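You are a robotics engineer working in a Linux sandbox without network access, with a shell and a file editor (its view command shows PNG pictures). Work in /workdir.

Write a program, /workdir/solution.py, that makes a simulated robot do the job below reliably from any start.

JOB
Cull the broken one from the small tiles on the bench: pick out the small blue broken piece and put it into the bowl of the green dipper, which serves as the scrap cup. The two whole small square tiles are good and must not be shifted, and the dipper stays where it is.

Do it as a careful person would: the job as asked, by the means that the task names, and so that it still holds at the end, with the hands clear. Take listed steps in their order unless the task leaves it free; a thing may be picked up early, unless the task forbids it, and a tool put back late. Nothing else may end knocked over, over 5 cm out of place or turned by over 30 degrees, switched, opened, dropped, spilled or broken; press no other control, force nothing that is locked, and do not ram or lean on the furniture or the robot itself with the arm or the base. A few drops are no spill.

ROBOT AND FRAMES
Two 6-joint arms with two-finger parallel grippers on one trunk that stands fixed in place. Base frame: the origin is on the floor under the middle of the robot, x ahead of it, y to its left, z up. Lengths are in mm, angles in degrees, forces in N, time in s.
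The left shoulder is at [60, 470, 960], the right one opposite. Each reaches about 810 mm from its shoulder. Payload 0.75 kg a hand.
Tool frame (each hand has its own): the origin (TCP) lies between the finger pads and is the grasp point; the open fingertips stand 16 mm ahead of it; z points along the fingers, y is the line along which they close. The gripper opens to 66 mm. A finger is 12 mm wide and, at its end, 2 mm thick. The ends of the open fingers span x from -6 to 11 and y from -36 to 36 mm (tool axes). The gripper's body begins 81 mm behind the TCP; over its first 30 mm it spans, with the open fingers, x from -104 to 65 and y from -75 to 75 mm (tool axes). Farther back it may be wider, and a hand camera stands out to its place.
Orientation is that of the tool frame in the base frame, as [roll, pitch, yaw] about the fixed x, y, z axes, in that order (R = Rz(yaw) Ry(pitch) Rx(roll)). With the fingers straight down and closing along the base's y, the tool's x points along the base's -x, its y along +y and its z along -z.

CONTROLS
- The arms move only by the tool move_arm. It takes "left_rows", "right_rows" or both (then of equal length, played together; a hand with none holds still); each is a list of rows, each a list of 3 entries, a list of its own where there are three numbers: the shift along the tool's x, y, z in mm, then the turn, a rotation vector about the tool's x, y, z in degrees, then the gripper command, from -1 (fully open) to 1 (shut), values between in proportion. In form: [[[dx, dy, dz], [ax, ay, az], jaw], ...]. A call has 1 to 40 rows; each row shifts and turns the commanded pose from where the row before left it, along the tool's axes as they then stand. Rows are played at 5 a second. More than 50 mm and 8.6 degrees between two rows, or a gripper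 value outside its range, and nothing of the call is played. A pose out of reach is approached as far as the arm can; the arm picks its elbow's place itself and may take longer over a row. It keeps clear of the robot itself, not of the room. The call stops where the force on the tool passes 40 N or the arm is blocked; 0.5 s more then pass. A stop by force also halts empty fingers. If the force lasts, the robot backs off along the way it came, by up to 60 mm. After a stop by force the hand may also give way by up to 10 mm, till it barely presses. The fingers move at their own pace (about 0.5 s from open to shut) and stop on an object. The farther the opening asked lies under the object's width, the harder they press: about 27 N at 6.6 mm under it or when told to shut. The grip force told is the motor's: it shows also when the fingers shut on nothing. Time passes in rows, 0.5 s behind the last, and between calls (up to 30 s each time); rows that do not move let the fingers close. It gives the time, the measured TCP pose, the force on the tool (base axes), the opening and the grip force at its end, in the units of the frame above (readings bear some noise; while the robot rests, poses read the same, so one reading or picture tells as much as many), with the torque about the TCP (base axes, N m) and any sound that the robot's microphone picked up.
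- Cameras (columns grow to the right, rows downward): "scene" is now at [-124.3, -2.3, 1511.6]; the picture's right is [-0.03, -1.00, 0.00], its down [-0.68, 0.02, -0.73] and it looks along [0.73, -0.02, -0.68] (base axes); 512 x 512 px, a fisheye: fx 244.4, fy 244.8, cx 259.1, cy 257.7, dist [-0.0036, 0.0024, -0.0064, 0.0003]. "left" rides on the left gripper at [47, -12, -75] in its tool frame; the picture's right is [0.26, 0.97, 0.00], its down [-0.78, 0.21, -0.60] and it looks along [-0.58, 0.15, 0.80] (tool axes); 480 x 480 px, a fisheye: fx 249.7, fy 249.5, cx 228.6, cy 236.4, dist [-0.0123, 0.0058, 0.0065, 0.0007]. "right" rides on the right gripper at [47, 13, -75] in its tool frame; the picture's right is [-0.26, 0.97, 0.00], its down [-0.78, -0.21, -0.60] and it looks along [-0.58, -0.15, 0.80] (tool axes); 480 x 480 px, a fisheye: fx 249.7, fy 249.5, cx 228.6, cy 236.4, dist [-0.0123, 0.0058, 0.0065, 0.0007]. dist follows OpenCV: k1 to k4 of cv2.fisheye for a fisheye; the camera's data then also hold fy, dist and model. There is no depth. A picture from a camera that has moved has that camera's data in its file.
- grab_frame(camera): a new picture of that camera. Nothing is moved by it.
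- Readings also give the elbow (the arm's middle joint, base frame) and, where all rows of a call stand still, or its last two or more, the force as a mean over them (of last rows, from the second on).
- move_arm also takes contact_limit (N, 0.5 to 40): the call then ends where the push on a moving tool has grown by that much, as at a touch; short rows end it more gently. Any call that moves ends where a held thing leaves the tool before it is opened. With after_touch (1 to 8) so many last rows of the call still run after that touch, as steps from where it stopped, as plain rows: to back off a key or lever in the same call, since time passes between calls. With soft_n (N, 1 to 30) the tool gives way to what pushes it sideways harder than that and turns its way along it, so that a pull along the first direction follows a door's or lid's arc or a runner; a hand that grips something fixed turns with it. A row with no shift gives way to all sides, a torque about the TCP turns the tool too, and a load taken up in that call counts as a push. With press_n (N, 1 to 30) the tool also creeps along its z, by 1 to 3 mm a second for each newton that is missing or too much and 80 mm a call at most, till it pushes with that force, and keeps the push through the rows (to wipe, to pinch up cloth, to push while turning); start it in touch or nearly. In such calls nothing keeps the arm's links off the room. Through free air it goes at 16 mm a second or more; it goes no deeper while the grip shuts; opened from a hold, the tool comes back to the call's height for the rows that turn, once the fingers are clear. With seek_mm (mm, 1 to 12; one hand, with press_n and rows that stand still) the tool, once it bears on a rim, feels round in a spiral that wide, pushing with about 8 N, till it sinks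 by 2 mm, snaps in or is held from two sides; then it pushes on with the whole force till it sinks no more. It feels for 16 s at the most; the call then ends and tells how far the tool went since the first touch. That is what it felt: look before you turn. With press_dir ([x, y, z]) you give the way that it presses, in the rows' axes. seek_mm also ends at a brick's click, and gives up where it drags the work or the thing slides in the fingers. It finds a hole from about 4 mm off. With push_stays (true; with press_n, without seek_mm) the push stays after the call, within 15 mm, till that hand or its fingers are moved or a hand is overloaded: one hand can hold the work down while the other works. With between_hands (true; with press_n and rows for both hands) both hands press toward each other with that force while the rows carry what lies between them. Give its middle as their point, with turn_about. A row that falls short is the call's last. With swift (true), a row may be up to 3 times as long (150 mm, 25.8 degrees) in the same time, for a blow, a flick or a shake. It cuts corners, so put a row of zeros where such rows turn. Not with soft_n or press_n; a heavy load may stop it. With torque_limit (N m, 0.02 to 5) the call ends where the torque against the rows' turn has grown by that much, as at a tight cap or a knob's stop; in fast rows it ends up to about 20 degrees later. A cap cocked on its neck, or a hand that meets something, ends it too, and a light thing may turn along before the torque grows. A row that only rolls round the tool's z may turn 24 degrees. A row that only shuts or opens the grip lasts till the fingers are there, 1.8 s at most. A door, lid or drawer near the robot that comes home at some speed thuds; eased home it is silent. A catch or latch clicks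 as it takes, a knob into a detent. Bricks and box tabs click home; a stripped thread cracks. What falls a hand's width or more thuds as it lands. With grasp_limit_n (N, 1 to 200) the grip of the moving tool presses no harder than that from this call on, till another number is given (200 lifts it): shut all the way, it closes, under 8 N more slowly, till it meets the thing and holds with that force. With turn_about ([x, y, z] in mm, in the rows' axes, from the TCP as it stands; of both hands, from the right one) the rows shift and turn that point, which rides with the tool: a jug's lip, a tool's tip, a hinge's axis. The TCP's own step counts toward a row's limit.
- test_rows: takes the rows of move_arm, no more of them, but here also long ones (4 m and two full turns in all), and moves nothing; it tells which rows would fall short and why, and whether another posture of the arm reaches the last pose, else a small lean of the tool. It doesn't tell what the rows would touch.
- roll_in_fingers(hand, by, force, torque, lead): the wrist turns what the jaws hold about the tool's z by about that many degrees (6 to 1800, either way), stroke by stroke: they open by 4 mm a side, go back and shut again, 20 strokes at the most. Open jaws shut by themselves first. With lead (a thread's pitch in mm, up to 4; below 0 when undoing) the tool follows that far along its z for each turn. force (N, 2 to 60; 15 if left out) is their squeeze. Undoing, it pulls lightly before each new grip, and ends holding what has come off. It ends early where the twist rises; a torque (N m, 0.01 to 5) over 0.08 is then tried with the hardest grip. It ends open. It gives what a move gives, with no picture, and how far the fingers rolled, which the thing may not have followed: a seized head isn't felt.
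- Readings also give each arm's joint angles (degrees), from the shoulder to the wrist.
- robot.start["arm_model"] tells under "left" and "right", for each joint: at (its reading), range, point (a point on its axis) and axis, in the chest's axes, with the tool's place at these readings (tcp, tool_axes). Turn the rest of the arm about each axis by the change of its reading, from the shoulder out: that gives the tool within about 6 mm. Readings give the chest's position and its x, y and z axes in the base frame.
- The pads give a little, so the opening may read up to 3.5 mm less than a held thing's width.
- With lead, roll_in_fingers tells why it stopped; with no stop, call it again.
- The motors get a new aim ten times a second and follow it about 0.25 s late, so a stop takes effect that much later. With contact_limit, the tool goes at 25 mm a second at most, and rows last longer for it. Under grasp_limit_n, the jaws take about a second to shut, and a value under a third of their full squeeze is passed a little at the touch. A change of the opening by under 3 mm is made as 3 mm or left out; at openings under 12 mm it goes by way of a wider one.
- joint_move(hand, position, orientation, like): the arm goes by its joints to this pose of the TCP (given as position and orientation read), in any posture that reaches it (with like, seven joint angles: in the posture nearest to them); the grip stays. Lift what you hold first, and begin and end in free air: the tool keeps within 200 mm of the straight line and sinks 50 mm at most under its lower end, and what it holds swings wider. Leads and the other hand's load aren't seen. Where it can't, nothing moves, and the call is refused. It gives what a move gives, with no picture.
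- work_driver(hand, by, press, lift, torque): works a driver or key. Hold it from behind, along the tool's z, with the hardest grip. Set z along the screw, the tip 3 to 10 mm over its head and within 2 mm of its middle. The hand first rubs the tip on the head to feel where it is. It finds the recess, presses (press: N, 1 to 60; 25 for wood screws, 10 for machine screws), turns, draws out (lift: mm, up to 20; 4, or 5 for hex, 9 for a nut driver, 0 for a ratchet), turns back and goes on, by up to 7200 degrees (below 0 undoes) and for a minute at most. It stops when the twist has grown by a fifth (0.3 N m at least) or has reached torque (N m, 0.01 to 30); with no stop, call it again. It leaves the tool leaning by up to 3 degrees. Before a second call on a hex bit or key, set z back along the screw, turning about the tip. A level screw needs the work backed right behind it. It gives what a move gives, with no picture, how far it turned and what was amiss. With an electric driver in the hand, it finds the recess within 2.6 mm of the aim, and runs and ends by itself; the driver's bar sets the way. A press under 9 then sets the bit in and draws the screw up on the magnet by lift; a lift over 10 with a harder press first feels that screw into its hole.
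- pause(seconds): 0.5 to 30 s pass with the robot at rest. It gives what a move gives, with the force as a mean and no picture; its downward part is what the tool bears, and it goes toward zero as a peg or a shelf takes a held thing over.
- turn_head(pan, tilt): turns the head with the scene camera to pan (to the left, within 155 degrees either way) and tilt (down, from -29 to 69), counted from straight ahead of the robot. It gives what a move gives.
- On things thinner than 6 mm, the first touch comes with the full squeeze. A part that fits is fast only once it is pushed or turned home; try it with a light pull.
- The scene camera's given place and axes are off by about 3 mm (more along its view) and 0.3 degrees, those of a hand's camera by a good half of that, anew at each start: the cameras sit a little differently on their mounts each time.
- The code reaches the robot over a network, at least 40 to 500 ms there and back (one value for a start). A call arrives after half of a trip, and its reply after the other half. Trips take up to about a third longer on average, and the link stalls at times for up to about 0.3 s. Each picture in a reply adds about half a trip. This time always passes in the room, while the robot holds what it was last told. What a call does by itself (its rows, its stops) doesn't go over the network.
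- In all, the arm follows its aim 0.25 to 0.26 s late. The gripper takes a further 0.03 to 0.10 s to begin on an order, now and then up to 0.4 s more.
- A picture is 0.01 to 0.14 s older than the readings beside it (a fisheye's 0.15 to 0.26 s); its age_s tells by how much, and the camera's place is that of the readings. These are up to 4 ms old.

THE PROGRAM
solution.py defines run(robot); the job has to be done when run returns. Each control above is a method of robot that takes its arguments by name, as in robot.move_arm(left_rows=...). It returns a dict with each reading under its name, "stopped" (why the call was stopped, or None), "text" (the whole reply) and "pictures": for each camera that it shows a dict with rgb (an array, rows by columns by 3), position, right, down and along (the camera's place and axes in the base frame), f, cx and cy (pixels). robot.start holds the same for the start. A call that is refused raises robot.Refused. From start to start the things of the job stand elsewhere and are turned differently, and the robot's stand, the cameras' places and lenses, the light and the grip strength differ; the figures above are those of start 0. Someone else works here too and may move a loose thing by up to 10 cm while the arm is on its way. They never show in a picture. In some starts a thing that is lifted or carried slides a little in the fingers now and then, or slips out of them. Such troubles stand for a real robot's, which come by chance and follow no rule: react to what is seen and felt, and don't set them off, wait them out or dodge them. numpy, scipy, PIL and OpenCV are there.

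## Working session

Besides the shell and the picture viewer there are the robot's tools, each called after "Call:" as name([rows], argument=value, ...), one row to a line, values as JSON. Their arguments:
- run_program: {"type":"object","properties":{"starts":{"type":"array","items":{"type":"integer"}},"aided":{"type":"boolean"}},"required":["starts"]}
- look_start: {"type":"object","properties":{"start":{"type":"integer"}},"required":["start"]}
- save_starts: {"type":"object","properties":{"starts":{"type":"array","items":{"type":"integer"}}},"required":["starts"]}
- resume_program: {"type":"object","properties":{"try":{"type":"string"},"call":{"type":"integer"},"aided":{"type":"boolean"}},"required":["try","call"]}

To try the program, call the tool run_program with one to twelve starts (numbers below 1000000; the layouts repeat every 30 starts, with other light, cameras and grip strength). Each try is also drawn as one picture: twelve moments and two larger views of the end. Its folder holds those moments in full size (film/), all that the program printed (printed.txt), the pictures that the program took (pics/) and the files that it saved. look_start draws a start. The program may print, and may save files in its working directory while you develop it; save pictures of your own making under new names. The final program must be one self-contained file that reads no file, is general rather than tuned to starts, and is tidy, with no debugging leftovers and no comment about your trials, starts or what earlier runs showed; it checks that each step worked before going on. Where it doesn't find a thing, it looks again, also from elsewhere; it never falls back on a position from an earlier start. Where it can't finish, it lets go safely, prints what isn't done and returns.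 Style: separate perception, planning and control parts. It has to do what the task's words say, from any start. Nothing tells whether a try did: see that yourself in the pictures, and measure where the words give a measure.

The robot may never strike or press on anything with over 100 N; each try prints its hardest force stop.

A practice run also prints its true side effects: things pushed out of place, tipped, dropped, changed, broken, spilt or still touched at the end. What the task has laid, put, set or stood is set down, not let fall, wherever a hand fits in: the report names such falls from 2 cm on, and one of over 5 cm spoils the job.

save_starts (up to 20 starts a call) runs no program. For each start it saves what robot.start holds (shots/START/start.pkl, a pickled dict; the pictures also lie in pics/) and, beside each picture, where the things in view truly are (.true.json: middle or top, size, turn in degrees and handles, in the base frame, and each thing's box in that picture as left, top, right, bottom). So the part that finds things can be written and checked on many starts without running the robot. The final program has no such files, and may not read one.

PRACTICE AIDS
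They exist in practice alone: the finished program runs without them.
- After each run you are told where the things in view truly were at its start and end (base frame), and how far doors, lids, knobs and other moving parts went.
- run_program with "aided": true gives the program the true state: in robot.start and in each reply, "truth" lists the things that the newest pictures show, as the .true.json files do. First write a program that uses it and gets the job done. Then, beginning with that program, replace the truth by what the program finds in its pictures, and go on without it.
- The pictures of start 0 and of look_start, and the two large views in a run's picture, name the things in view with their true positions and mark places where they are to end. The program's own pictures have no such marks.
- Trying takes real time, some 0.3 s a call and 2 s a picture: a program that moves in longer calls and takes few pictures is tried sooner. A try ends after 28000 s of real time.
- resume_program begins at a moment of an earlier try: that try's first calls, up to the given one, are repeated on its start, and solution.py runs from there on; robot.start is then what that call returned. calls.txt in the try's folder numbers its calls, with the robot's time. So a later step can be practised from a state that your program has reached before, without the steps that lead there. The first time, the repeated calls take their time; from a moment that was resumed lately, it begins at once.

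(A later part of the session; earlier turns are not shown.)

```bash
cd /workdir/dev; cat p2_plan.py
```

```text
# ----------------------------------------------------------------------------------
# Planning
# ----------------------------------------------------------------------------------

LOOKING_Z = 975.0
HANDOVER_Z = 995.0
TRAVEL_Z = 1020.0
PICK_OPENING = 60.0
TAKE_OPENING = 52.0
RELEASE_PLAY = 7.0
TIP_CLEARANCE = 5.0
FLOOR_GAP = 6.0
BODY_ROOM = 24.0
FOREARM_ROOM = 62.0

# The hand behind its fingers, in the tool frame: knuckles, rail, camera and the box opposite.
HAND_BODY = np.array([(0, y, -55) for y in (-65, 65)]
                     + list(itertools.product((-22, 22), (-75, -38, 0, 38, 75), (-81, -111)))
                     + list(itertools.product((65,), (-20, 20), (-70, -100)))
                     + list(itertools.product((-104, -65), (-22, 22), (-85, -130))), float)


class Surroundings:
    """What the arms keep clear of, as upright blocks with rounded corners."""

    # Each block: x, y, half length, half width, heading, corner radius, top.
    BENCH = np.array([(0, 0, 2000, 2000, 0, 0, BENCH_Z)])
    # Measured from the middle of the stacked tiles.
    WORKPLACE = np.array([
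        (0, 0, 50, 50, 0, 0, BENCH_Z + 2 * TILE_THICKNESS),  # the tiles
        (288, -5, 164, 328, 0, 0, 974),                      # the upturned tray
        (250, -40, 0, 0, 0, 170, 998),                       # the lid on it
        (110, -67, 125, 13, 1.13, 0, 1015),                  # the stick on the lid
        (330, 100, 160, 400, 0, 0, 1050),                    # the things farther back
        (33, 577, 0, 0, 0, 210, 997),                        # the basin
        (-25, 404, 55, 5, -0.17, 12, 1068),                  # its handle
        (-62, 430, 0, 0, 0, 16, 1091)])                      # the ladle in it

    def __init__(self):
        self.tiles = None
        self.blocks = self.BENCH

    def arrange(self, tiles, bowl):
        belly, lean = transform(bowl, -BELLY_DEPTH * UP), bowl[:3, 2] * (1, 1, 0)
        handle = belly + 85 * unit(lean)
        dipper = [(*belly[:2], 0, 0, 0, BOWL_RADIUS + 3, bowl[2, 3] + MOUTH_RADIUS * np.linalg.norm(lean)),
                  (*handle[:2], 60, 14, np.arctan2(lean[1], lean[0]), 0, BENCH_Z + 40)]
        self.tiles = tiles
        self.blocks = np.vstack([self.BENCH, self.WORKPLACE + np.r_[tiles[:2], np.zeros(5)], dipper])

    def clearance(self, points, first_block=0):
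        """How far each point is from the nearest block."""
        x, y, length, width, heading, radius, top = self.blocks[first_block:].T
        local = ((points[:, :1] - x) + 1j * (points[:, 1:2] - y)) * np.exp(-1j * heading)
        beside = self._outside(np.abs(local.real) - length, np.abs(local.imag) - width) - radius
        return self._outside(beside, points[:, 2:] - top).min(1)

    @staticmethod
    def _outside(a, b):
        return np.hypot(np.maximum(a, 0), np.maximum(b, 0)) + np.minimum(np.maximum(a, b), 0)


class Kinematics:
    """Tells how comfortably an arm, elbow up, reaches a pose of its tool."""

    def __init__(self, model, chest, surroundings):
        shoulder, elbow, wrist = np.array(model["point"])[[1, 3, 5]]
        self.surroundings = surroundings
        self.shoulder = shoulder + chest
        self.side = np.sign(shoulder[1])
        self.upper = np.linalg.norm(elbow - shoulder)
        self.fore = np.linalg.norm(wrist - elbow)
        self.hand = np.linalg.norm(model["tcp"] - wrist)

    def _links(self, tool):
        """From shoulder to wrist, the elbow's axis, and the forearm's direction."""
        to_wrist = tool[:3, 3] - self.hand * tool[:3, 2] - self.shoulder
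        span, across = np.linalg.norm(to_wrist), unit(np.cross(UP, to_wrist))
        cosine = min((span ** 2 + self.fore ** 2 - self.upper ** 2) / (2 * span * self.fore), 1)
        forearm = (cosine * to_wrist + np.sqrt(1 - cosine ** 2) * np.cross(across, to_wrist)) / span
        return to_wrist, across, forearm

    def posture(self, tool):
        """Reach to spare in mm, and the wrist's twist, bend and roll in degrees."""
        to_wrist, across, forearm = self._links(tool)
        hinge = unit(np.cross(forearm, tool[:3, 2]))
        twist = np.arctan2(np.cross(across, hinge) @ forearm, across @ hinge)
        roll = np.arctan2(np.cross(hinge, tool[:3, 1]) @ tool[:3, 2], hinge @ tool[:3, 1])
        bend = angle_between(forearm, tool[:3, 2])
        return (self.upper + self.fore - np.linalg.norm(to_wrist), *np.degrees([twist, bend, roll]))

    def room(self, tool):
        """How much more room than they need the hand's body and the forearm have."""
        to_wrist, _, forearm = self._links(tool)
        along = self.shoulder + to_wrist - np.linspace(0, self.fore, 16)[:, None] * forearm
        return (self.surroundings.clearance(transform(tool, HAND_BODY)).min() - BODY_ROOM,
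                self.surroundings.clearance(along).min() - FOREARM_ROOM)

    def margins(self, tool, spare_wanted):
        """How far the pose is from each of the arm's limits and from the things around."""
        spare, twist, bend, roll = self.posture(tool)
        return np.r_[spare - spare_wanted, 75 - abs(twist), bend - 22, 118 - bend, 160 - abs(roll),
                     self.room(tool)]

    def strain(self, tool, spare_wanted=25):
        """Zero for a pose well within reach and clear of things, growing with what it lacks."""
        return np.maximum(-self.margins(tool, spare_wanted), 0).sum()

    def _within_reach(self, tool):
        """The pose, drawn towards the shoulder if the arm would be at full stretch."""
        to_wrist = self._links(tool)[0]
        excess = np.linalg.norm(to_wrist) - (self.upper + self.fore - 9)
        return nudged(tool, -unit(to_wrist) * max(excess, 0))

    def _turning_points(self, start, goal):
        """Poses on the way that keep the wrist from rolling through its end stop."""
        first, last = self.posture(start)[3], self.posture(goal)[3]
        if abs(last - first) < 120:
            return []
        z = unit(start[:3, 2] + goal[:3, 2])
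        middle = make_pose(axes_from(z, start[:3, 0]), (start[:3, 3] + goal[:3, 3]) / 2)
        roll = np.radians((first + last) / 2 - self.posture(middle)[3])
        return [nudged(middle, rotation=z * roll)]

    def path(self, start, goals, pace):
        """Poses at most pace mm apart that lead through the goals, easing off at each."""
        poses = []
        for goal in goals:
            for stop in self._turning_points(start, goal) + [goal]:
                shift, swing = (stop - start)[:3, 3], turn_between(start, stop)
                count = max(np.linalg.norm(shift) / pace, np.degrees(np.linalg.norm(swing)) / 8)
                share = np.linspace(0, 1, int(np.ceil(1.25 * count)) + 2)[1:]
                share -= 0.25 * np.sin(2 * np.pi * share) / (2 * np.pi)
                poses += [self._within_reach(nudged(start, shift * s, swing * s)) for s in share]
                start = poses[-1]
        return poses

    def outward(self, place):
        """The level direction from the shoulder to a place."""
        return unit((place - self.shoulder) * (1, 1, 0))

    def leaning(self, place, lean, roll):
        """Tool axes that lean away from the shoulder; unrolled, the camera is on the near side."""
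        outward = self.outward(place)
        return axes_from(outward * np.sin(lean) - UP * np.cos(lean), -outward) @ turn(UP * roll)

    def parking_pose(self):
        return make_pose(axes_from(-UP, -AHEAD), (280, 270 * self.side, 1140))


@dataclass
class Grip:
    """A tool pose in the piece's frame, and whether it takes the faces or the edges."""
    pose: np.ndarray
    by_faces: bool

    def width(self):
        return np.ptp(PIECE_CORNERS @ PIECE_NORMALS[0 if self.by_faces else 2])

    def seated(self, held):
        """The piece's pose in the tool frame once the pads have squared and centred it."""
        normal = held[:3, :3] @ PIECE_NORMALS[0 if self.by_faces else 2]
        held = nudged(held, rotation=turn_onto(normal, LEFT * np.sign(normal[1])))
        across = transform(held, PIECE_CORNERS)[:, 1]
        return nudged(held, -LEFT * (across.min() + across.max()) / 2)


def backed_off(tool, gap):
    return nudged(tool, -gap * tool[:3, 2])


def raised_to(tool, z):
    return nudged(tool, UP * max(z - tool[2, 3], 0))


def finger_points(opening):
    """Points along the edges of both fingers, in the tool frame."""
    back = np.arange(0, 72, 3.0)
    half_width, thickness = finger_section(back)
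    return np.vstack([np.column_stack([PAD_X + edge * half_width,
                                       side * (opening / 2 + outer * thickness),
                                       FINGER_TIP - back])
                      for side in (-1, 1) for edge in (-1, 1) for outer in (0, 1)])


def edge_grip(face, camera_side, lean, slant):
    """Across the long side and the blunt corner, the fingertips just short of the far face."""
    z = np.array([-np.sin(lean), 0, -face * np.cos(lean)])
    rotation = turn(AHEAD * face * slant) @ axes_from(z, AHEAD * camera_side)
    pose = make_pose(rotation, (10.0, 4.2, 0) - rotation @ (PAD_X, 0, FINGER_TIP - 6))
    lowest = (transform(pose, finger_points(PICK_OPENING))[:, 2] * face).min()
    return Grip(nudged(pose, UP * face * (TIP_CLEARANCE - PIECE_THICKNESS / 2 - lowest)), False)


def face_grip(camera_side, heading=np.radians(14)):
    """On both faces, from the wide end, the fingertips just short of the centre of mass."""
    z = np.array([np.cos(heading), np.sin(heading), 0])
    rotation = axes_from(z, np.cross(UP, z) * camera_side)
    return Grip(make_pose(rotation, (0, 1, 0) - rotation @ (PAD_X, 0, FINGER_TIP + 5)), True)


def cheapest(options):
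    """The best of options that each begin with their cost."""
    return min(options, key=lambda option: option[0])


def plan_route(kinematics, start, goal, held):
    """Poses that lead up, across and down, just high enough to pass over everything."""
    tips = finger_points(FULL_OPENING)[::24]
    if held is not None:
        tips = np.vstack([tips, transform(held, PIECE_CORNERS)])
    options = []
    for z in np.arange(TRAVEL_Z, 1200, 25):
        stops = [raised_to(start, z), raised_to(goal, z)]
        room = min(min(*kinematics.room(pose), kinematics.surroundings.clearance(transform(pose, tips)).min() - 25)
                   for pose in kinematics.path(stops[0], stops[1:], 25))
        options.append((0.05 * z - min(room, 10), stops + [goal]))
        if room > 10:
            break
    return cheapest(options)[1]


def plan_viewpoint(kinematics, place):
    """A tool pose from which the hand's camera looks down on a place."""
    options = []
    for lean in np.radians(np.arange(15, 56, 5)):
        z = kinematics.leaning(place, lean, 0)[:, 2]
        tool = make_pose(axes_from(z, LEFT * kinematics.side), place + z * (LOOKING_Z - place[2]) / z[2])
        options.append((kinematics.strain(tool) + 10 * lean, tool))
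    return cheapest(options)[1]


def plan_overviews(kinematics):
    """Tool poses from which the hand's camera sees much of the bench."""
    rotation = axes_from(0.35 * AHEAD - UP, LEFT * kinematics.side)
    return [make_pose(rotation, (420, y * kinematics.side, 1130)) for y in (140, 0)]


def plan_bowl_views(kinematics, bowl):
    """The cost of two tool poses side by side that see into the bowl past the fingers, and the poses."""
    sights = 210 * unit([(-0.12, across * kinematics.side, 1) for across in (0.45, -0.33)])
    options = []
    for lean, roll in itertools.product(np.radians(np.arange(0, 51, 10)), np.radians(np.arange(-150, 151, 30))):
        rotation = kinematics.leaning(bowl[:3, 3], lean, roll)
        tools = [make_pose(rotation, bowl[:3, 3] - rotation @ (sight + CAMERA)) for sight in sights]
        slant = angle_between(-rotation @ sights.sum(0), bowl[:3, 2])
        low = max(990 - min(tool[2, 3] for tool in tools), 0)
        options.append((sum(map(kinematics.strain, tools)) + low + 25 * slant + 4 * abs(roll), tools))
    return cheapest(options)


def plan_pick(kinematics, piece):
    """The cost and the grip for lifting the piece by its edges."""
    face = np.sign(piece[2, 2])
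    options = []
    for camera_side in (-1, 1):
        for lean, slant in itertools.product(np.radians(np.arange(-40, 41, 5)), np.radians([-6.5, 0, 6.5])):
            grip = edge_grip(face, camera_side, lean, slant)
            tool = piece @ grip.pose
            strain = kinematics.strain(tool) + kinematics.strain(backed_off(tool, 45))
            roll = abs(kinematics.posture(tool)[3])
            options.append((3 * strain + abs(np.degrees(lean) - 15) + 60 * abs(slant) + roll / 10, grip))
    return cheapest(options)


def room_for_fingers(rim, opening):
    """How far each point of the rim (in the tool frame) is from the outside of the fingers."""
    half_width, thickness = finger_section(np.maximum(FINGER_TIP - rim[:, 2], 0))
    beyond = np.column_stack([np.abs(rim[:, 0] - PAD_X) - half_width,
                              np.abs(rim[:, 1]) - opening / 2 - thickness, rim[:, 2] - FINGER_TIP])
    return np.linalg.norm(np.maximum(beyond, 0), axis=1) + np.minimum(beyond[:, :2].max(1), 0)


def room_for_corners(corners, way):
    """How far each corner (in the bowl's frame) passes inside the rim on its way in."""
    crossing = (corners - corners[:, 2:] * way / way[2])[:, :2]
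    slant = unit(crossing) @ way[:2] / way[2]
    return (MOUTH_RADIUS - np.linalg.norm(crossing, axis=1)) / np.hypot(1, slant)


def floor_gap(points):
    """How far each point (in the bowl's frame) is from the floor and the lower wall."""
    section = np.column_stack([np.hypot(points[:, 0], points[:, 1]), points[:, 2]])
    inward = unit(np.diff(BOWL_INSIDE, axis=0))[:, ::-1] * (1, -1)
    gap = ((section[:, None] - BOWL_INSIDE[1:]) * inward).sum(2).min(1)
    return np.maximum(gap, points[:, 2] + 25)


@dataclass
class Lowering:
    """Where the tool lets go, the straight way there, and the piece's depth in the bowl."""
    tool: np.ndarray
    way: np.ndarray
    depth: float
    cost: float = 0.0
    parameters: np.ndarray = None

    def short_of(self, gap):
        return nudged(self.tool, -gap * self.way)


def plan_lowering(kinematics, bowl, held, width, earlier=None, rotation=None):
    """A deep and roomy place in the bowl, or None.

    With an earlier plan, the new one keeps near it; with a rotation too, the tool
    keeps these axes and the earlier way.
    """
    corners = transform(held, PIECE_CORNERS)
    to_bowl, outward = np.linalg.inv(bowl), kinematics.outward(bowl[:3, 3])
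    sideways = unit(np.cross(UP, bowl[:3, 2]))
    belly = transform(bowl, -BELLY_DEPTH * UP)
    free = rotation is None

    # x: the piece's place in the bowl, the room left, the tool's lean and roll, the way's lean.
    def lowering(x):
        if free:
            axes = axes_from(np.array([x[4], x[5], -60]), -outward) @ turn(UP * x[6] / 60)
            way = axes @ unit([x[7], x[8], 60])
        else:
            axes, way = rotation, earlier.way
        tool = make_pose(axes, transform(bowl, x[:3]) - axes @ held[:3, 3])
        return Lowering(tool, way, -bowl[2, :3] @ x[:3])

    def margins(x):
        plan, room = lowering(x), x[3]
        inside = to_bowl @ plan.tool
        placed = transform(inside, corners)
        rim = transform(np.linalg.inv(inside), RIM)
        passing = np.vstack([rim + gap * plan.way @ plan.tool[:3, :3] for gap in (0, 25)])
        values = [room_for_fingers(passing, width + RELEASE_PLAY) - room,
                  room_for_corners(placed, plan.way @ bowl[:3, :3]) - room,
                  floor_gap(placed) - FLOOR_GAP]
        if free:
            values += [kinematics.margins(plan.short_of(gap), 22) for gap in (0, 45, 90)]
        return np.concatenate(values)

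    def cost(x):
        # The round-bottomed dipper rolls if the piece comes to lie to one side of its handle.
        aside = (transform(bowl, x[:3]) - belly) @ sideways
        value = bowl[2, :3] @ x[:3] - 8 * x[3] + 0.32 * x[3] ** 2 + 0.08 * aside ** 2
        if free:
            value += ((x[4:6] - 12 * outward[:2]) ** 2).sum() / 250 + x[6] ** 2 / 6000 + x[7:] @ x[7:] / 100
            # The camera has to see into the mouth all the way.
            camera = transform(to_bowl @ lowering(x).tool, CAMERA)
            value += 60 * max(angle_between(camera, UP) - 0.7, 0) ** 2
        return value

    starts = [np.r_[0, 0, -20, 2, 25 * outward[:2], roll, 0, 0] for roll in (-150, -80, 0, 80, 150)]
    bounds = [(-20, 20), (-20, 20), (-45, 10), (1, 13), (-90, 90), (-90, 90), (-180, 180), (-25, 25), (-25, 25)]
    if not free:
        starts, bounds = [(0, 0, -10, 2), (0, 0, -25, 2)], bounds[:4]
    elif earlier is not None:
        starts = [earlier.parameters, np.r_[0, 0, -20, 2, earlier.parameters[4:7], 0, 0]]
        bounds[6] = earlier.parameters[6] + np.array([-30, 30])
    found = [minimize(cost, x, method="SLSQP", bounds=bounds, constraints={"type": "ineq", "fun": margins},
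                      options={"maxiter": 50, "ftol": 0.01, "eps": 0.02}).x for x in starts]
    x = min(found, key=lambda x: cost(x) - 20 * min(margins(x).min(), 0))
    return replace(lowering(x), cost=cost(x), parameters=x) if margins(x).min() > -2 else None


def plan_handover(giver, taker, held, x, bowl):
    """The giving tool's pose and the taking grip, or None if the taker cannot reach the bowl."""
    options = []
    for grip in (face_grip(-1), face_grip(1)):
        lowering = plan_lowering(taker, bowl, np.linalg.inv(grip.pose), grip.width())
        if lowering is None:
            continue
        for y, slope, pitch in itertools.product(np.arange(-60, 61, 15), np.radians([30, 35, 40, 45]),
                                                 np.radians([-7, 0, 7, 14, 21])):
            along = turn(-LEFT * pitch) @ (0, -taker.side * np.cos(slope), -np.sin(slope))
            below = turn(-LEFT * pitch) @ (0, taker.side * np.sin(slope), -np.cos(slope))
            piece = make_pose(axes_from(below * np.sign(held[2, 2]), along), (x, y, HANDOVER_Z))
            giving, taking = piece @ np.linalg.inv(held), piece @ grip.pose
            strain = giver.strain(giving, 45) + taker.strain(taking, 55) + taker.strain(backed_off(taking, 80))
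            cost = (lowering.cost + strain + 30 * abs(slope - np.radians(40)) + 20 * abs(pitch)
                    + 0.05 * y * taker.side + 0.3 * max(abs(taker.posture(taking)[3]) - 140, 0))
            options.append((cost, giving, grip))
    return cheapest(options)[1:] if options else None
```

```bash
cd /workdir/dev; cat p3_ctrl.py
```

```text
# ----------------------------------------------------------------------------------
# Control
# ----------------------------------------------------------------------------------

ATTEMPTS = 10


class Setback(Exception):
    """A step did not work; the job is taken up again from how things stand."""


def require(condition, complaint):
    if not condition:
        raise Setback(complaint)


def sure(sighting, quality=0.5):
    return sighting is not None and sighting.quality >= quality


class Arm:
    """One arm: remembers what it was told, reads where it got to."""

    def __init__(self, robot, name, surroundings):
        self.robot, self.name = robot, name
        self.kinematics = Kinematics(robot.start["arm_model"][name], robot.start["chest position"], surroundings)
        self._read(robot.start)
        self.mount = np.linalg.inv(self.pose) @ View(robot.start["pictures"][name]).pose
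        self.aim = self.pose.copy()
        self.jaw = -1.0
        self.grip = None
        self.held = None  # the piece's pose in the tool frame
        self.way_in = None  # while the hand is in among things: the direction it came in by
        self.opening_in = FULL_OPENING  # and the opening that there is room for

    def _read(self, reply):
        angles = reply[self.name + "_orientation"]
        self.pose = make_pose(Rotation.from_euler("xyz", angles, degrees=True).as_matrix(),
                              reply[self.name + "_position"])
        self.opening = reply[self.name + "_width"]

    def _play(self, rows):
        for first in range(0, len(rows), 40):
            try:
                reply = self.robot.move_arm(**{self.name + "_rows": rows[first:first + 40]})
                self._read(reply)
                trouble = reply["stopped"]
            except self.robot.Refused as refusal:
                trouble = refusal
            if trouble:
                self.aim = self.pose.copy()
                raise Setback(f"the {self.name} arm was stopped: {trouble}")
        # Rows that the arm could not follow are lost.
        if "out of reach" in reply["text"] or distance(self.aim, self.pose) > 40:
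            self.aim = self.pose.copy()

    def _still(self, count):
        return [[[0, 0, 0], [0, 0, 0], self.jaw]] * count

    def move(self, *goals, pace=30.0):
        """Go through these poses in straight lines, at most pace mm a row, and come to rest."""
        rows = []
        for pose in self.kinematics.path(self.aim, goals, pace):
            step = np.linalg.inv(self.aim) @ pose
            turned = Rotation.from_matrix(step[:3, :3]).as_rotvec(degrees=True)
            rows.append([step[:3, 3].tolist(), turned.tolist(), self.jaw])
            self.aim = pose
        self._play(rows + self._still(1))

    def travel(self, goal, *onward):
        """Go to a pose over whatever is in the way, gently if the piece is held."""
        route = plan_route(self.kinematics, self.aim, goal, self.held)
        self.move(*route, *onward, pace=35 if self.held is None else 20)

    def creep(self, goal, pace=10.0, tolerance=1.5, tries=4):
        """Go to a nearby pose slowly, allowing for the way the soft joints trail their aim."""
        for _ in range(tries):
            if distance(self.pose, goal) < tolerance:
                break
            self.move(nudged(self.aim, (goal - self.pose)[:3, 3], turn_between(self.pose, goal)), pace=pace)

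    def set_opening(self, opening):
        self.jaw = float(np.clip(1 - 2 * opening / FULL_OPENING, -1, 1))
        self._play(self._still(3))

    def take(self, grip, piece):
        """Shut the fingers on the piece, which stands at this pose."""
        held = np.linalg.inv(self.pose) @ piece
        self.set_opening(0)
        self.grip, self.held = grip, grip.seated(held)

    def holds(self):
        return self.grip is not None and -5 < self.opening - self.grip.width() < 3

    def let_go(self):
        self.grip = self.held = None
        self.set_opening(self.opening_in)

    def look(self):
        view = View(self.robot.grab_frame(camera=self.name)["pictures"][self.name], self.opening, self.held)
        self.pose = view.tool = view.pose @ np.linalg.inv(self.mount)
        return view

    def check_hold(self):
        """Make sure that the piece is still held, and see how far it has slid."""
        view = self.look()
        require(self.holds(), f"the piece slipped out of the {self.name} hand")
        seen = track_held_piece(view)
        if sure(seen, 0.55):
            self.held = view.held = np.linalg.inv(view.tool) @ seen.pose
        return view

    def back_out(self):
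        if self.way_in is not None:
            way, self.way_in, self.opening_in = self.way_in, None, FULL_OPENING
            self.move(nudged(self.aim, -80 * way), pace=15)

    def park(self):
        parking = self.kinematics.parking_pose()
        if distance(self.pose, parking) > 30:
            self.travel(parking)

    def withdraw(self):
        """Get clear of everything and out of the head's sight; a held piece stays over the bench."""
        if not self.holds() and (self.grip is not None or self.opening < self.opening_in - 3):
            self.let_go()
        self.back_out()
        if self.holds():
            self.move(raised_to(self.aim, TRAVEL_Z + 50), pace=20)
        else:
            self.park()


class Job:
    """The steps of the job, each of which checks its own result."""

    def __init__(self, robot):
        self.robot = robot
        self.surroundings = Surroundings()
        self.arms = [Arm(robot, name, self.surroundings) for name in ("right", "left")]
        self.tiles = None  # where the piece was first seen: on the stacked tiles
        self.bowl = None

    def other(self, arm):
        return self.arms[arm is self.arms[0]]

    def holder(self):
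        return next((arm for arm in self.arms if arm.holds()), None)

    def overviews(self):
        """Pictures of the bench: from the head first, then from each hand if both are empty."""
        for pan, tilt in ((0, 45), (-25, 55), (25, 35)):
            self.robot.turn_head(pan=pan, tilt=tilt)
            yield View(self.robot.grab_frame(camera="scene")["pictures"]["scene"])
        for arm in self.arms if self.holder() is None else []:
            self.other(arm).park()
            for viewpoint in plan_overviews(arm.kinematics):
                arm.travel(viewpoint)
                yield arm.look()

    def search(self, spot):
        """The first place that is spotted in the overviews, or None."""
        return next((place for place in map(spot, self.overviews()) if place is not None), None)

    def survey_bowl(self):
        """Measure the bowl from two sides with a hand's camera; tells whether the piece is in it."""
        place = self.search(spot_bowl)
        require(place is not None, "the dipper is not seen")
        upright = make_pose(position=place)
        known = self.bowl if self.bowl is not None and distance(self.bowl, upright) < 30 else upright
        self.surroundings.arrange(self.tiles, known)
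        arms = self.arms if self.holder() is None else [self.holder()]
        _, viewpoints, arm = cheapest((*plan_bowl_views(arm.kinematics, known), arm) for arm in arms)
        self.other(arm).park()
        views = []
        for viewpoint in viewpoints:
            arm.travel(viewpoint)
            views.append(arm.look())
        seen = find_bowl(views, upright, 25, 22)
        require(sure(seen), "the bowl's mouth cannot be made out")
        self.bowl = seen.pose
        self.surroundings.arrange(self.tiles, self.bowl)
        return self.holder() is None and any(piece_in_bowl(view, self.bowl) for view in views)

    def track_bowl(self, view, quality):
        """Follow the bowl's place as this hand sees it; its tilt stays as surveyed."""
        seen = find_bowl([view], self.bowl, 12, 2.5)
        require(sure(seen, quality) and distance(seen.pose, self.bowl) < 40, "the bowl is no longer where it was")
        self.bowl = make_pose(self.bowl[:3, :3], seen.pose[:3, 3])

    def close_in(self, arm, piece, grip, opening, gaps, track, tolerance):
        """Bring the open fingers round the piece step by step, looking after each step."""
        def goal(gap):
            tool = piece @ grip.pose
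            # Turning the wrist shifts the reading errors, so small turns are left out.
            if np.degrees(np.linalg.norm(turn_between(tool, arm.pose))) < (5 if grip.by_faces else 3):
                tool[:3, :3] = arm.pose[:3, :3]
            return backed_off(tool, gap)

        arm.set_opening(opening)
        for gap in gaps:
            for _ in range(4):
                arm.way_in, arm.opening_in = goal(gap)[:3, 2], opening
                arm.creep(goal(gap))
                seen = track(arm.look(), piece)
                require(sure(seen), "the piece is no longer seen where it was")
                piece = seen.pose
                miss = transform(np.linalg.inv(goal(gap)), arm.pose[:3, 3])
                log('      gap', gap, 'miss', miss.round(1))  # DEV
                if (np.abs(miss) < np.add(tolerance, (gap / 12, gap / 12, gap / 4))).all():
                    break
            else:
                raise Setback(f"the {arm.name} hand could not be lined up with the piece")
        return piece

    def view_piece(self, arm, place):
        """The pose of the piece that was spotted at a place, from near by."""
        self.other(arm).park()
        for _ in range(3):
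            arm.travel(plan_viewpoint(arm.kinematics, place))
            view = arm.look()
            seen = find_resting_piece(view, place)
            if sure(seen) and np.linalg.norm((seen.pose[:3, 3] - place)[:2]) < 45:
                return seen.pose
            place = spot_piece(view, place, 150)
            require(place is not None, "the piece is no longer where it was spotted")
        raise Setback("the piece could not be made out from near by")

    def pick(self, place):
        arm = self.arms[0]
        piece = self.view_piece(arm, place)
        _, grip = plan_pick(arm.kinematics, piece)
        piece = self.close_in(arm, piece, grip, PICK_OPENING, (45, 22, 0), track_resting_piece, (3.5, 3.5, 2.5))
        arm.take(grip, piece)
        require(arm.holds(), "the fingers did not shut on the piece's edges")
        arm.move(nudged(arm.aim, (-10, 0, 75)), pace=25)
        arm.way_in = None
        require(arm.holds(), "the piece slipped out as it was lifted")
        return arm

    def hand_over(self, giver):
        taker = self.other(giver)
        giver.check_hold()
        plan = plan_handover(giver.kinematics, taker.kinematics, giver.held, self.tiles[0], self.bowl)
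        require(plan is not None, f"the {taker.name} arm cannot reach into the bowl")
        giving, grip = plan
        giver.travel(nudged(giving, UP * 15))
        giver.creep(giving, tolerance=6)
        require(giver.holds(), f"the piece slipped out of the {giver.name} hand")
        piece = giver.pose @ giver.held
        above = piece[:3, 2] * np.sign(piece[2, 2])
        viewpoint = nudged(backed_off(piece @ grip.pose, 85), above * 40)
        taker.travel(backed_off(viewpoint, 60), viewpoint)
        seen = track_piece(taker.look(), piece, 15, 8)
        require(sure(seen), "the taking hand does not see the piece")
        piece = self.close_in(taker, seen.pose, grip, TAKE_OPENING, (60, 30, 0),
                              lambda view, piece: track_piece(view, piece, 5, 3), (3.5, 3, 3.5))
        taker.take(grip, piece)
        require(taker.holds(), "the taking fingers did not shut on the piece's faces")
        taker.way_in, giver.way_in, giver.opening_in = None, giver.pose[:3, 2], FULL_OPENING
        giver.let_go()
        giver.withdraw()
        return taker

    def lowering(self, arm, *earlier):
        plan = plan_lowering(arm.kinematics, self.bowl, arm.held, arm.grip.width(), *earlier)
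        require(plan is not None, "there is no way into the bowl")
        log('      plan', round(plan.depth, 1), round(plan.parameters[3], 1), np.round(arm.kinematics.posture(plan.tool)), np.round(arm.kinematics.room(plan.tool)))  # DEV
        return plan

    def set_down(self, arm):
        plan = self.lowering(arm)
        arm.travel(plan.short_of(95))
        self.track_bowl(arm.check_hold(), 0.25)
        plan = self.lowering(arm, plan)
        arm.way_in, arm.opening_in = plan.way, arm.grip.width() + RELEASE_PLAY
        arm.move(plan.short_of(85), pace=20)
        for gap in (70, 45, 20):
            for _ in range(4):
                arm.creep(plan.short_of(gap), tries=3)
                self.track_bowl(arm.check_hold(), 0.3)
                plan = self.lowering(arm, plan, arm.pose[:3, :3])
                miss = arm.pose[:3, 3] - plan.short_of(gap)[:3, 3]
                log('      gap', gap, 'miss', (miss @ arm.pose[:3, :3]).round(1))  # DEV
                if np.linalg.norm(np.cross(miss, plan.way)) < 3.5:
                    break
            else:
                raise Setback("the piece could not be lined up with the bowl")
        arm.creep(plan.tool, tries=3)
        find_bowl([arm.look()], self.bowl, 12, 2.5)  # DEV
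        arm.let_go()
        arm.back_out()
        arm.set_opening(FULL_OPENING)
        view = arm.look()
        self.track_bowl(view, 0.3)
        require(piece_in_bowl(view, self.bowl), "the piece is not seen in the bowl")

    def attempt(self):
        """Do what is left of the job."""
        for arm in sorted(self.arms, key=Arm.holds):
            arm.withdraw()
        if self.tiles is None:
            self.tiles = self.search(spot_piece)
            require(self.tiles is not None, "the piece is not seen")
        if not self.survey_bowl():
            arm = self.holder()
            if arm is None:
                for arm in self.arms:
                    arm.park()
                place = self.search(spot_piece)
                require(place is not None, "the piece is not seen")
                arm = self.pick(place)
            if not arm.grip.by_faces:
                arm = self.hand_over(arm)
            self.set_down(arm)
        for arm in self.arms:
            arm.park()

    def run(self):
        for _ in range(ATTEMPTS):
            try:
                self.attempt()
                next(self.overviews())  # DEV
                print("The broken piece lies in the dipper's bowl.")
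                return
            except Setback as setback:
                print(f"Setback: {setback}.")
        print("Not done: the broken piece is not in the dipper's bowl.")


def run(robot):
    Job(robot).run()
```

Call:
run_program(starts=[31,53,56,35,57,30], aided=true)

```text
start 31: the program ran to its end; ended at 155 s after 82 calls; force stops 0; side effects: none; picture: runs/009_start31/film.png
truly, at the start (base frame, mm): broken tile piece middle [503.0, -132.0, 891.0], turned -90.0 degrees; green dipper middle [498.0, 71.0, 871.0], turned -113.0 degrees; small diamond tile middle [500.0, -130.0, 874.0], turned -90.0 degrees; small flower tile middle [500.0, -130.0, 858.0], turned -90.0 degrees; stirring stick middle [610.0, -196.0, 1006.0], turned -115.0 degrees; ladle middle [481.0, 382.0, 973.0], turned 99.0 degrees
truly, at the end (base frame, mm): broken tile piece middle [511.0, 100.0, 876.0], turned 50.0 degrees; green dipper middle [497.0, 69.0, 871.0], turned -113.0 degrees; ladle middle [481.0, 382.0, 973.0], turned 99.0 degrees; stirring stick middle [610.0, -196.0, 1006.0], turned -115.0 degrees; small diamond tile middle [500.0, -130.0, 874.0], turned -90.0 degrees; slurry basin middle [533.0, 447.0, 959.0], turned -90.0 degrees; small flower tile middle [500.0, -130.0, 858.0], turned -90.0 degrees; wooden lath middle [535.0, -490.0, 858.0], turned -102.0 degrees; grey rag middle [699.0, -263.0, 1017.0], turned -120.0 degrees
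[82] The broken piece lies in the dipper's bowl.

start 53: the program ran to its end; ended at 168 s after 81 calls; force stops 0; side effects: none; picture: runs/009_start53/film.png
truly, at the start (base frame, mm): broken tile piece middle [553.0, -132.0, 891.0], turned -90.0 degrees; green dipper middle [567.0, 110.0, 871.0], turned -4.0 degrees; small diamond tile middle [550.0, -130.0, 874.0], turned -90.0 degrees; small flower tile middle [550.0, -130.0, 858.0], turned -90.0 degrees; stirring stick middle [660.0, -196.0, 1006.0], turned -115.0 degrees; ladle middle [531.0, 382.0, 973.0], turned 99.0 degrees
truly, at the end (base frame, mm): broken tile piece middle [536.0, 108.0, 876.0], turned 135.0 degrees; green dipper middle [567.0, 109.0, 871.0], turned 0.0 degrees; ladle middle [531.0, 382.0, 973.0], turned 99.0 degrees; small diamond tile middle [550.0, -130.0, 874.0], turned -90.0 degrees; stirring stick middle [660.0, -196.0, 1006.0], turned -115.0 degrees; slurry basin middle [583.0, 447.0, 959.0], turned -90.0 degrees; small flower tile middle [550.0, -130.0, 858.0], turned -90.0 degrees
[81] The broken piece lies in the dipper's bowl.

start 56: the program ran to its end; ended at 138 s after 76 calls; force stops 0; side effects: none; picture: runs/009_start56/film.png
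truly, at the start (base frame, mm): broken tile piece middle [503.0, -132.0, 891.0], turned -90.0 degrees; green dipper middle [483.0, 103.0, 871.0], turned -90.0 degrees; small diamond tile middle [500.0, -130.0, 874.0], turned -90.0 degrees; small flower tile middle [500.0, -130.0, 858.0], turned -90.0 degrees; stirring stick middle [610.0, -196.0, 1006.0], turned -115.0 degrees; ladle middle [481.0, 382.0, 973.0], turned 99.0 degrees
truly, at the end (base frame, mm): broken tile piece middle [486.0, 139.0, 876.0], turned 144.0 degrees; green dipper middle [483.0, 106.0, 871.0], turned -89.0 degrees; ladle middle [481.0, 382.0, 973.0], turned 99.0 degrees; stirring stick middle [610.0, -196.0, 1006.0], turned -115.0 degrees; slurry basin middle [533.0, 447.0, 959.0], turned -90.0 degrees; small diamond tile middle [500.0, -130.0, 874.0], turned -90.0 degrees; small flower tile middle [500.0, -130.0, 858.0], turned -90.0 degrees; wooden lath middle [535.0, -490.0, 858.0], turned -102.0 degrees; grey rag middle [699.0, -263.0, 1017.0], turned -120.0 degrees
[76] The broken piece lies in the dipper's bowl.

start 35: the program ran to its end; ended at 167 s after 84 calls; force stops 0; side effects: none; picture: runs/009_start35/film.png
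truly, at the start (base frame, mm): broken tile piece middle [503.0, -133.0, 891.0], turned -90.0 degrees; green dipper middle [469.0, 44.0, 862.0], turned 172.0 degrees; small diamond tile middle [500.0, -130.0, 874.0], turned -90.0 degrees; small flower tile middle [500.0, -130.0, 858.0], turned -90.0 degrees; stirring stick middle [610.0, -197.0, 1006.0], turned -115.0 degrees; ladle middle [481.0, 381.0, 973.0], turned 99.0 degrees
truly, at the end (base frame, mm): broken tile piece middle [499.0, 38.0, 876.0], turned 37.0 degrees; green dipper middle [470.0, 45.0, 862.0], turned 172.0 degrees; ladle middle [481.0, 381.0, 973.0], turned 99.0 degrees; stirring stick middle [610.0, -197.0, 1006.0], turned -115.0 degrees; small diamond tile middle [500.0, -130.0, 874.0], turned -90.0 degrees; slurry basin middle [533.0, 447.0, 959.0], turned -90.0 degrees; small flower tile middle [500.0, -130.0, 858.0], turned -90.0 degrees; wooden lath middle [535.0, -490.0, 858.0], turned -102.0 degrees; grey rag middle [699.0, -264.0, 1017.0], turned -120.0 degrees
[84] The broken piece lies in the dipper's bowl.

start 57: the program ran to its end; ended at 814 s after 411 calls; force stops 0; side effects: offcut is still touched; picture: runs/009_start57/film.png
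truly, at the start (base frame, mm): broken tile piece middle [503.0, -182.0, 891.0], turned -90.0 degrees; green dipper middle [510.0, -30.0, 871.0], turned -79.0 degrees; small diamond tile middle [500.0, -180.0, 874.0], turned -90.0 degrees; stirring stick middle [610.0, -246.0, 1006.0], turned -115.0 degrees; small flower tile middle [500.0, -180.0, 858.0], turned -90.0 degrees; ladle middle [481.0, 332.0, 973.0], turned 99.0 degrees; grey rag middle [699.0, -313.0, 1017.0], turned -120.0 degrees; round wooden lid middle [750.0, -220.0, 986.0], turned -90.0 degrees; wooden lath middle [535.0, -540.0, 858.0], turned -102.0 degrees
truly, at the end (base frame, mm): broken tile piece middle [504.0, -46.0, 986.0], turned -95.0 degrees; green dipper middle [510.0, -30.0, 871.0], turned -79.0 degrees; small diamond tile middle [500.0, -180.0, 874.0], turned -90.0 degrees; small flower tile middle [500.0, -180.0, 858.0], turned -90.0 degrees; stirring stick middle [610.0, -246.0, 1006.0], turned -115.0 degrees; rusty corner iron middle [758.0, -95.0, 1016.0], turned -78.0 degrees; round wooden lid middle [750.0, -220.0, 986.0], turned -90.0 degrees; upturned steel tray middle [788.0, -135.0, 912.0], turned -90.0 degrees; grey rag middle [699.0, -313.0, 1017.0], turned -120.0 degrees; ladle middle [481.0, 332.0, 973.0], turned 99.0 degrees; grey bottle middle [774.0, 147.0, 1008.0], turned -176.0 degrees; slurry basin middle [533.0, 397.0, 959.0], turned -90.0 degrees; pink pot middle [850.0, -277.0, 1073.0], turned -90.0 degrees; star sample tile middle [936.0, -78.0, 1049.0], turned -90.0 degrees; diamond sample tile middle [918.0, 72.0, 1049.0], turned -90.0 degrees
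[68] Setback: the left hand could not be lined up with the piece.
[110] Setback: the left hand could not be lined up with the piece.
[146] Setback: the left hand could not be lined up with the piece.
[181] Setback: the left hand could not be lined up with the piece.
[221] Setback: the left hand could not be lined up with the piece.
[266] Setback: the left hand could not be lined up with the piece.
[303] Setback: the left hand could not be lined up with the piece.
[339] Setback: the left hand could not be lined up with the piece.
[375] Setback: the left hand could not be lined up with the piece.
[411] Setback: the left hand could not be lined up with the piece.
[411] Not done: the broken piece is not in the dipper's bowl.

start 30: the program ran to its end; ended at 177 s after 102 calls; force stops 0; side effects: none; picture: runs/009_start30/film.png
truly, at the start (base frame, mm): broken tile piece middle [503.0, -132.0, 891.0], turned -90.0 degrees; green dipper middle [552.0, 17.0, 871.0], turned -95.0 degrees; small diamond tile middle [500.0, -130.0, 874.0], turned -90.0 degrees; small flower tile middle [500.0, -130.0, 858.0], turned -90.0 degrees; stirring stick middle [610.0, -196.0, 1006.0], turned -115.0 degrees; ladle middle [481.0, 382.0, 973.0], turned 99.0 degrees
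truly, at the end (base frame, mm): broken tile piece middle [565.0, 44.0, 895.0], turned 1.0 degrees; green dipper middle [555.0, 15.0, 871.0], turned -97.0 degrees; ladle middle [481.0, 382.0, 973.0], turned 99.0 degrees; stirring stick middle [610.0, -196.0, 1006.0], turned -115.0 degrees; small diamond tile middle [500.0, -130.0, 874.0], turned -90.0 degrees; slurry basin middle [533.0, 447.0, 959.0], turned -90.0 degrees; small flower tile middle [500.0, -130.0, 858.0], turned -90.0 degrees; wooden lath middle [535.0, -490.0, 858.0], turned -102.0 degrees; grey rag middle [699.0, -263.0, 1017.0], turned -120.0 degrees
[102] The broken piece lies in the dipper's bowl.
```

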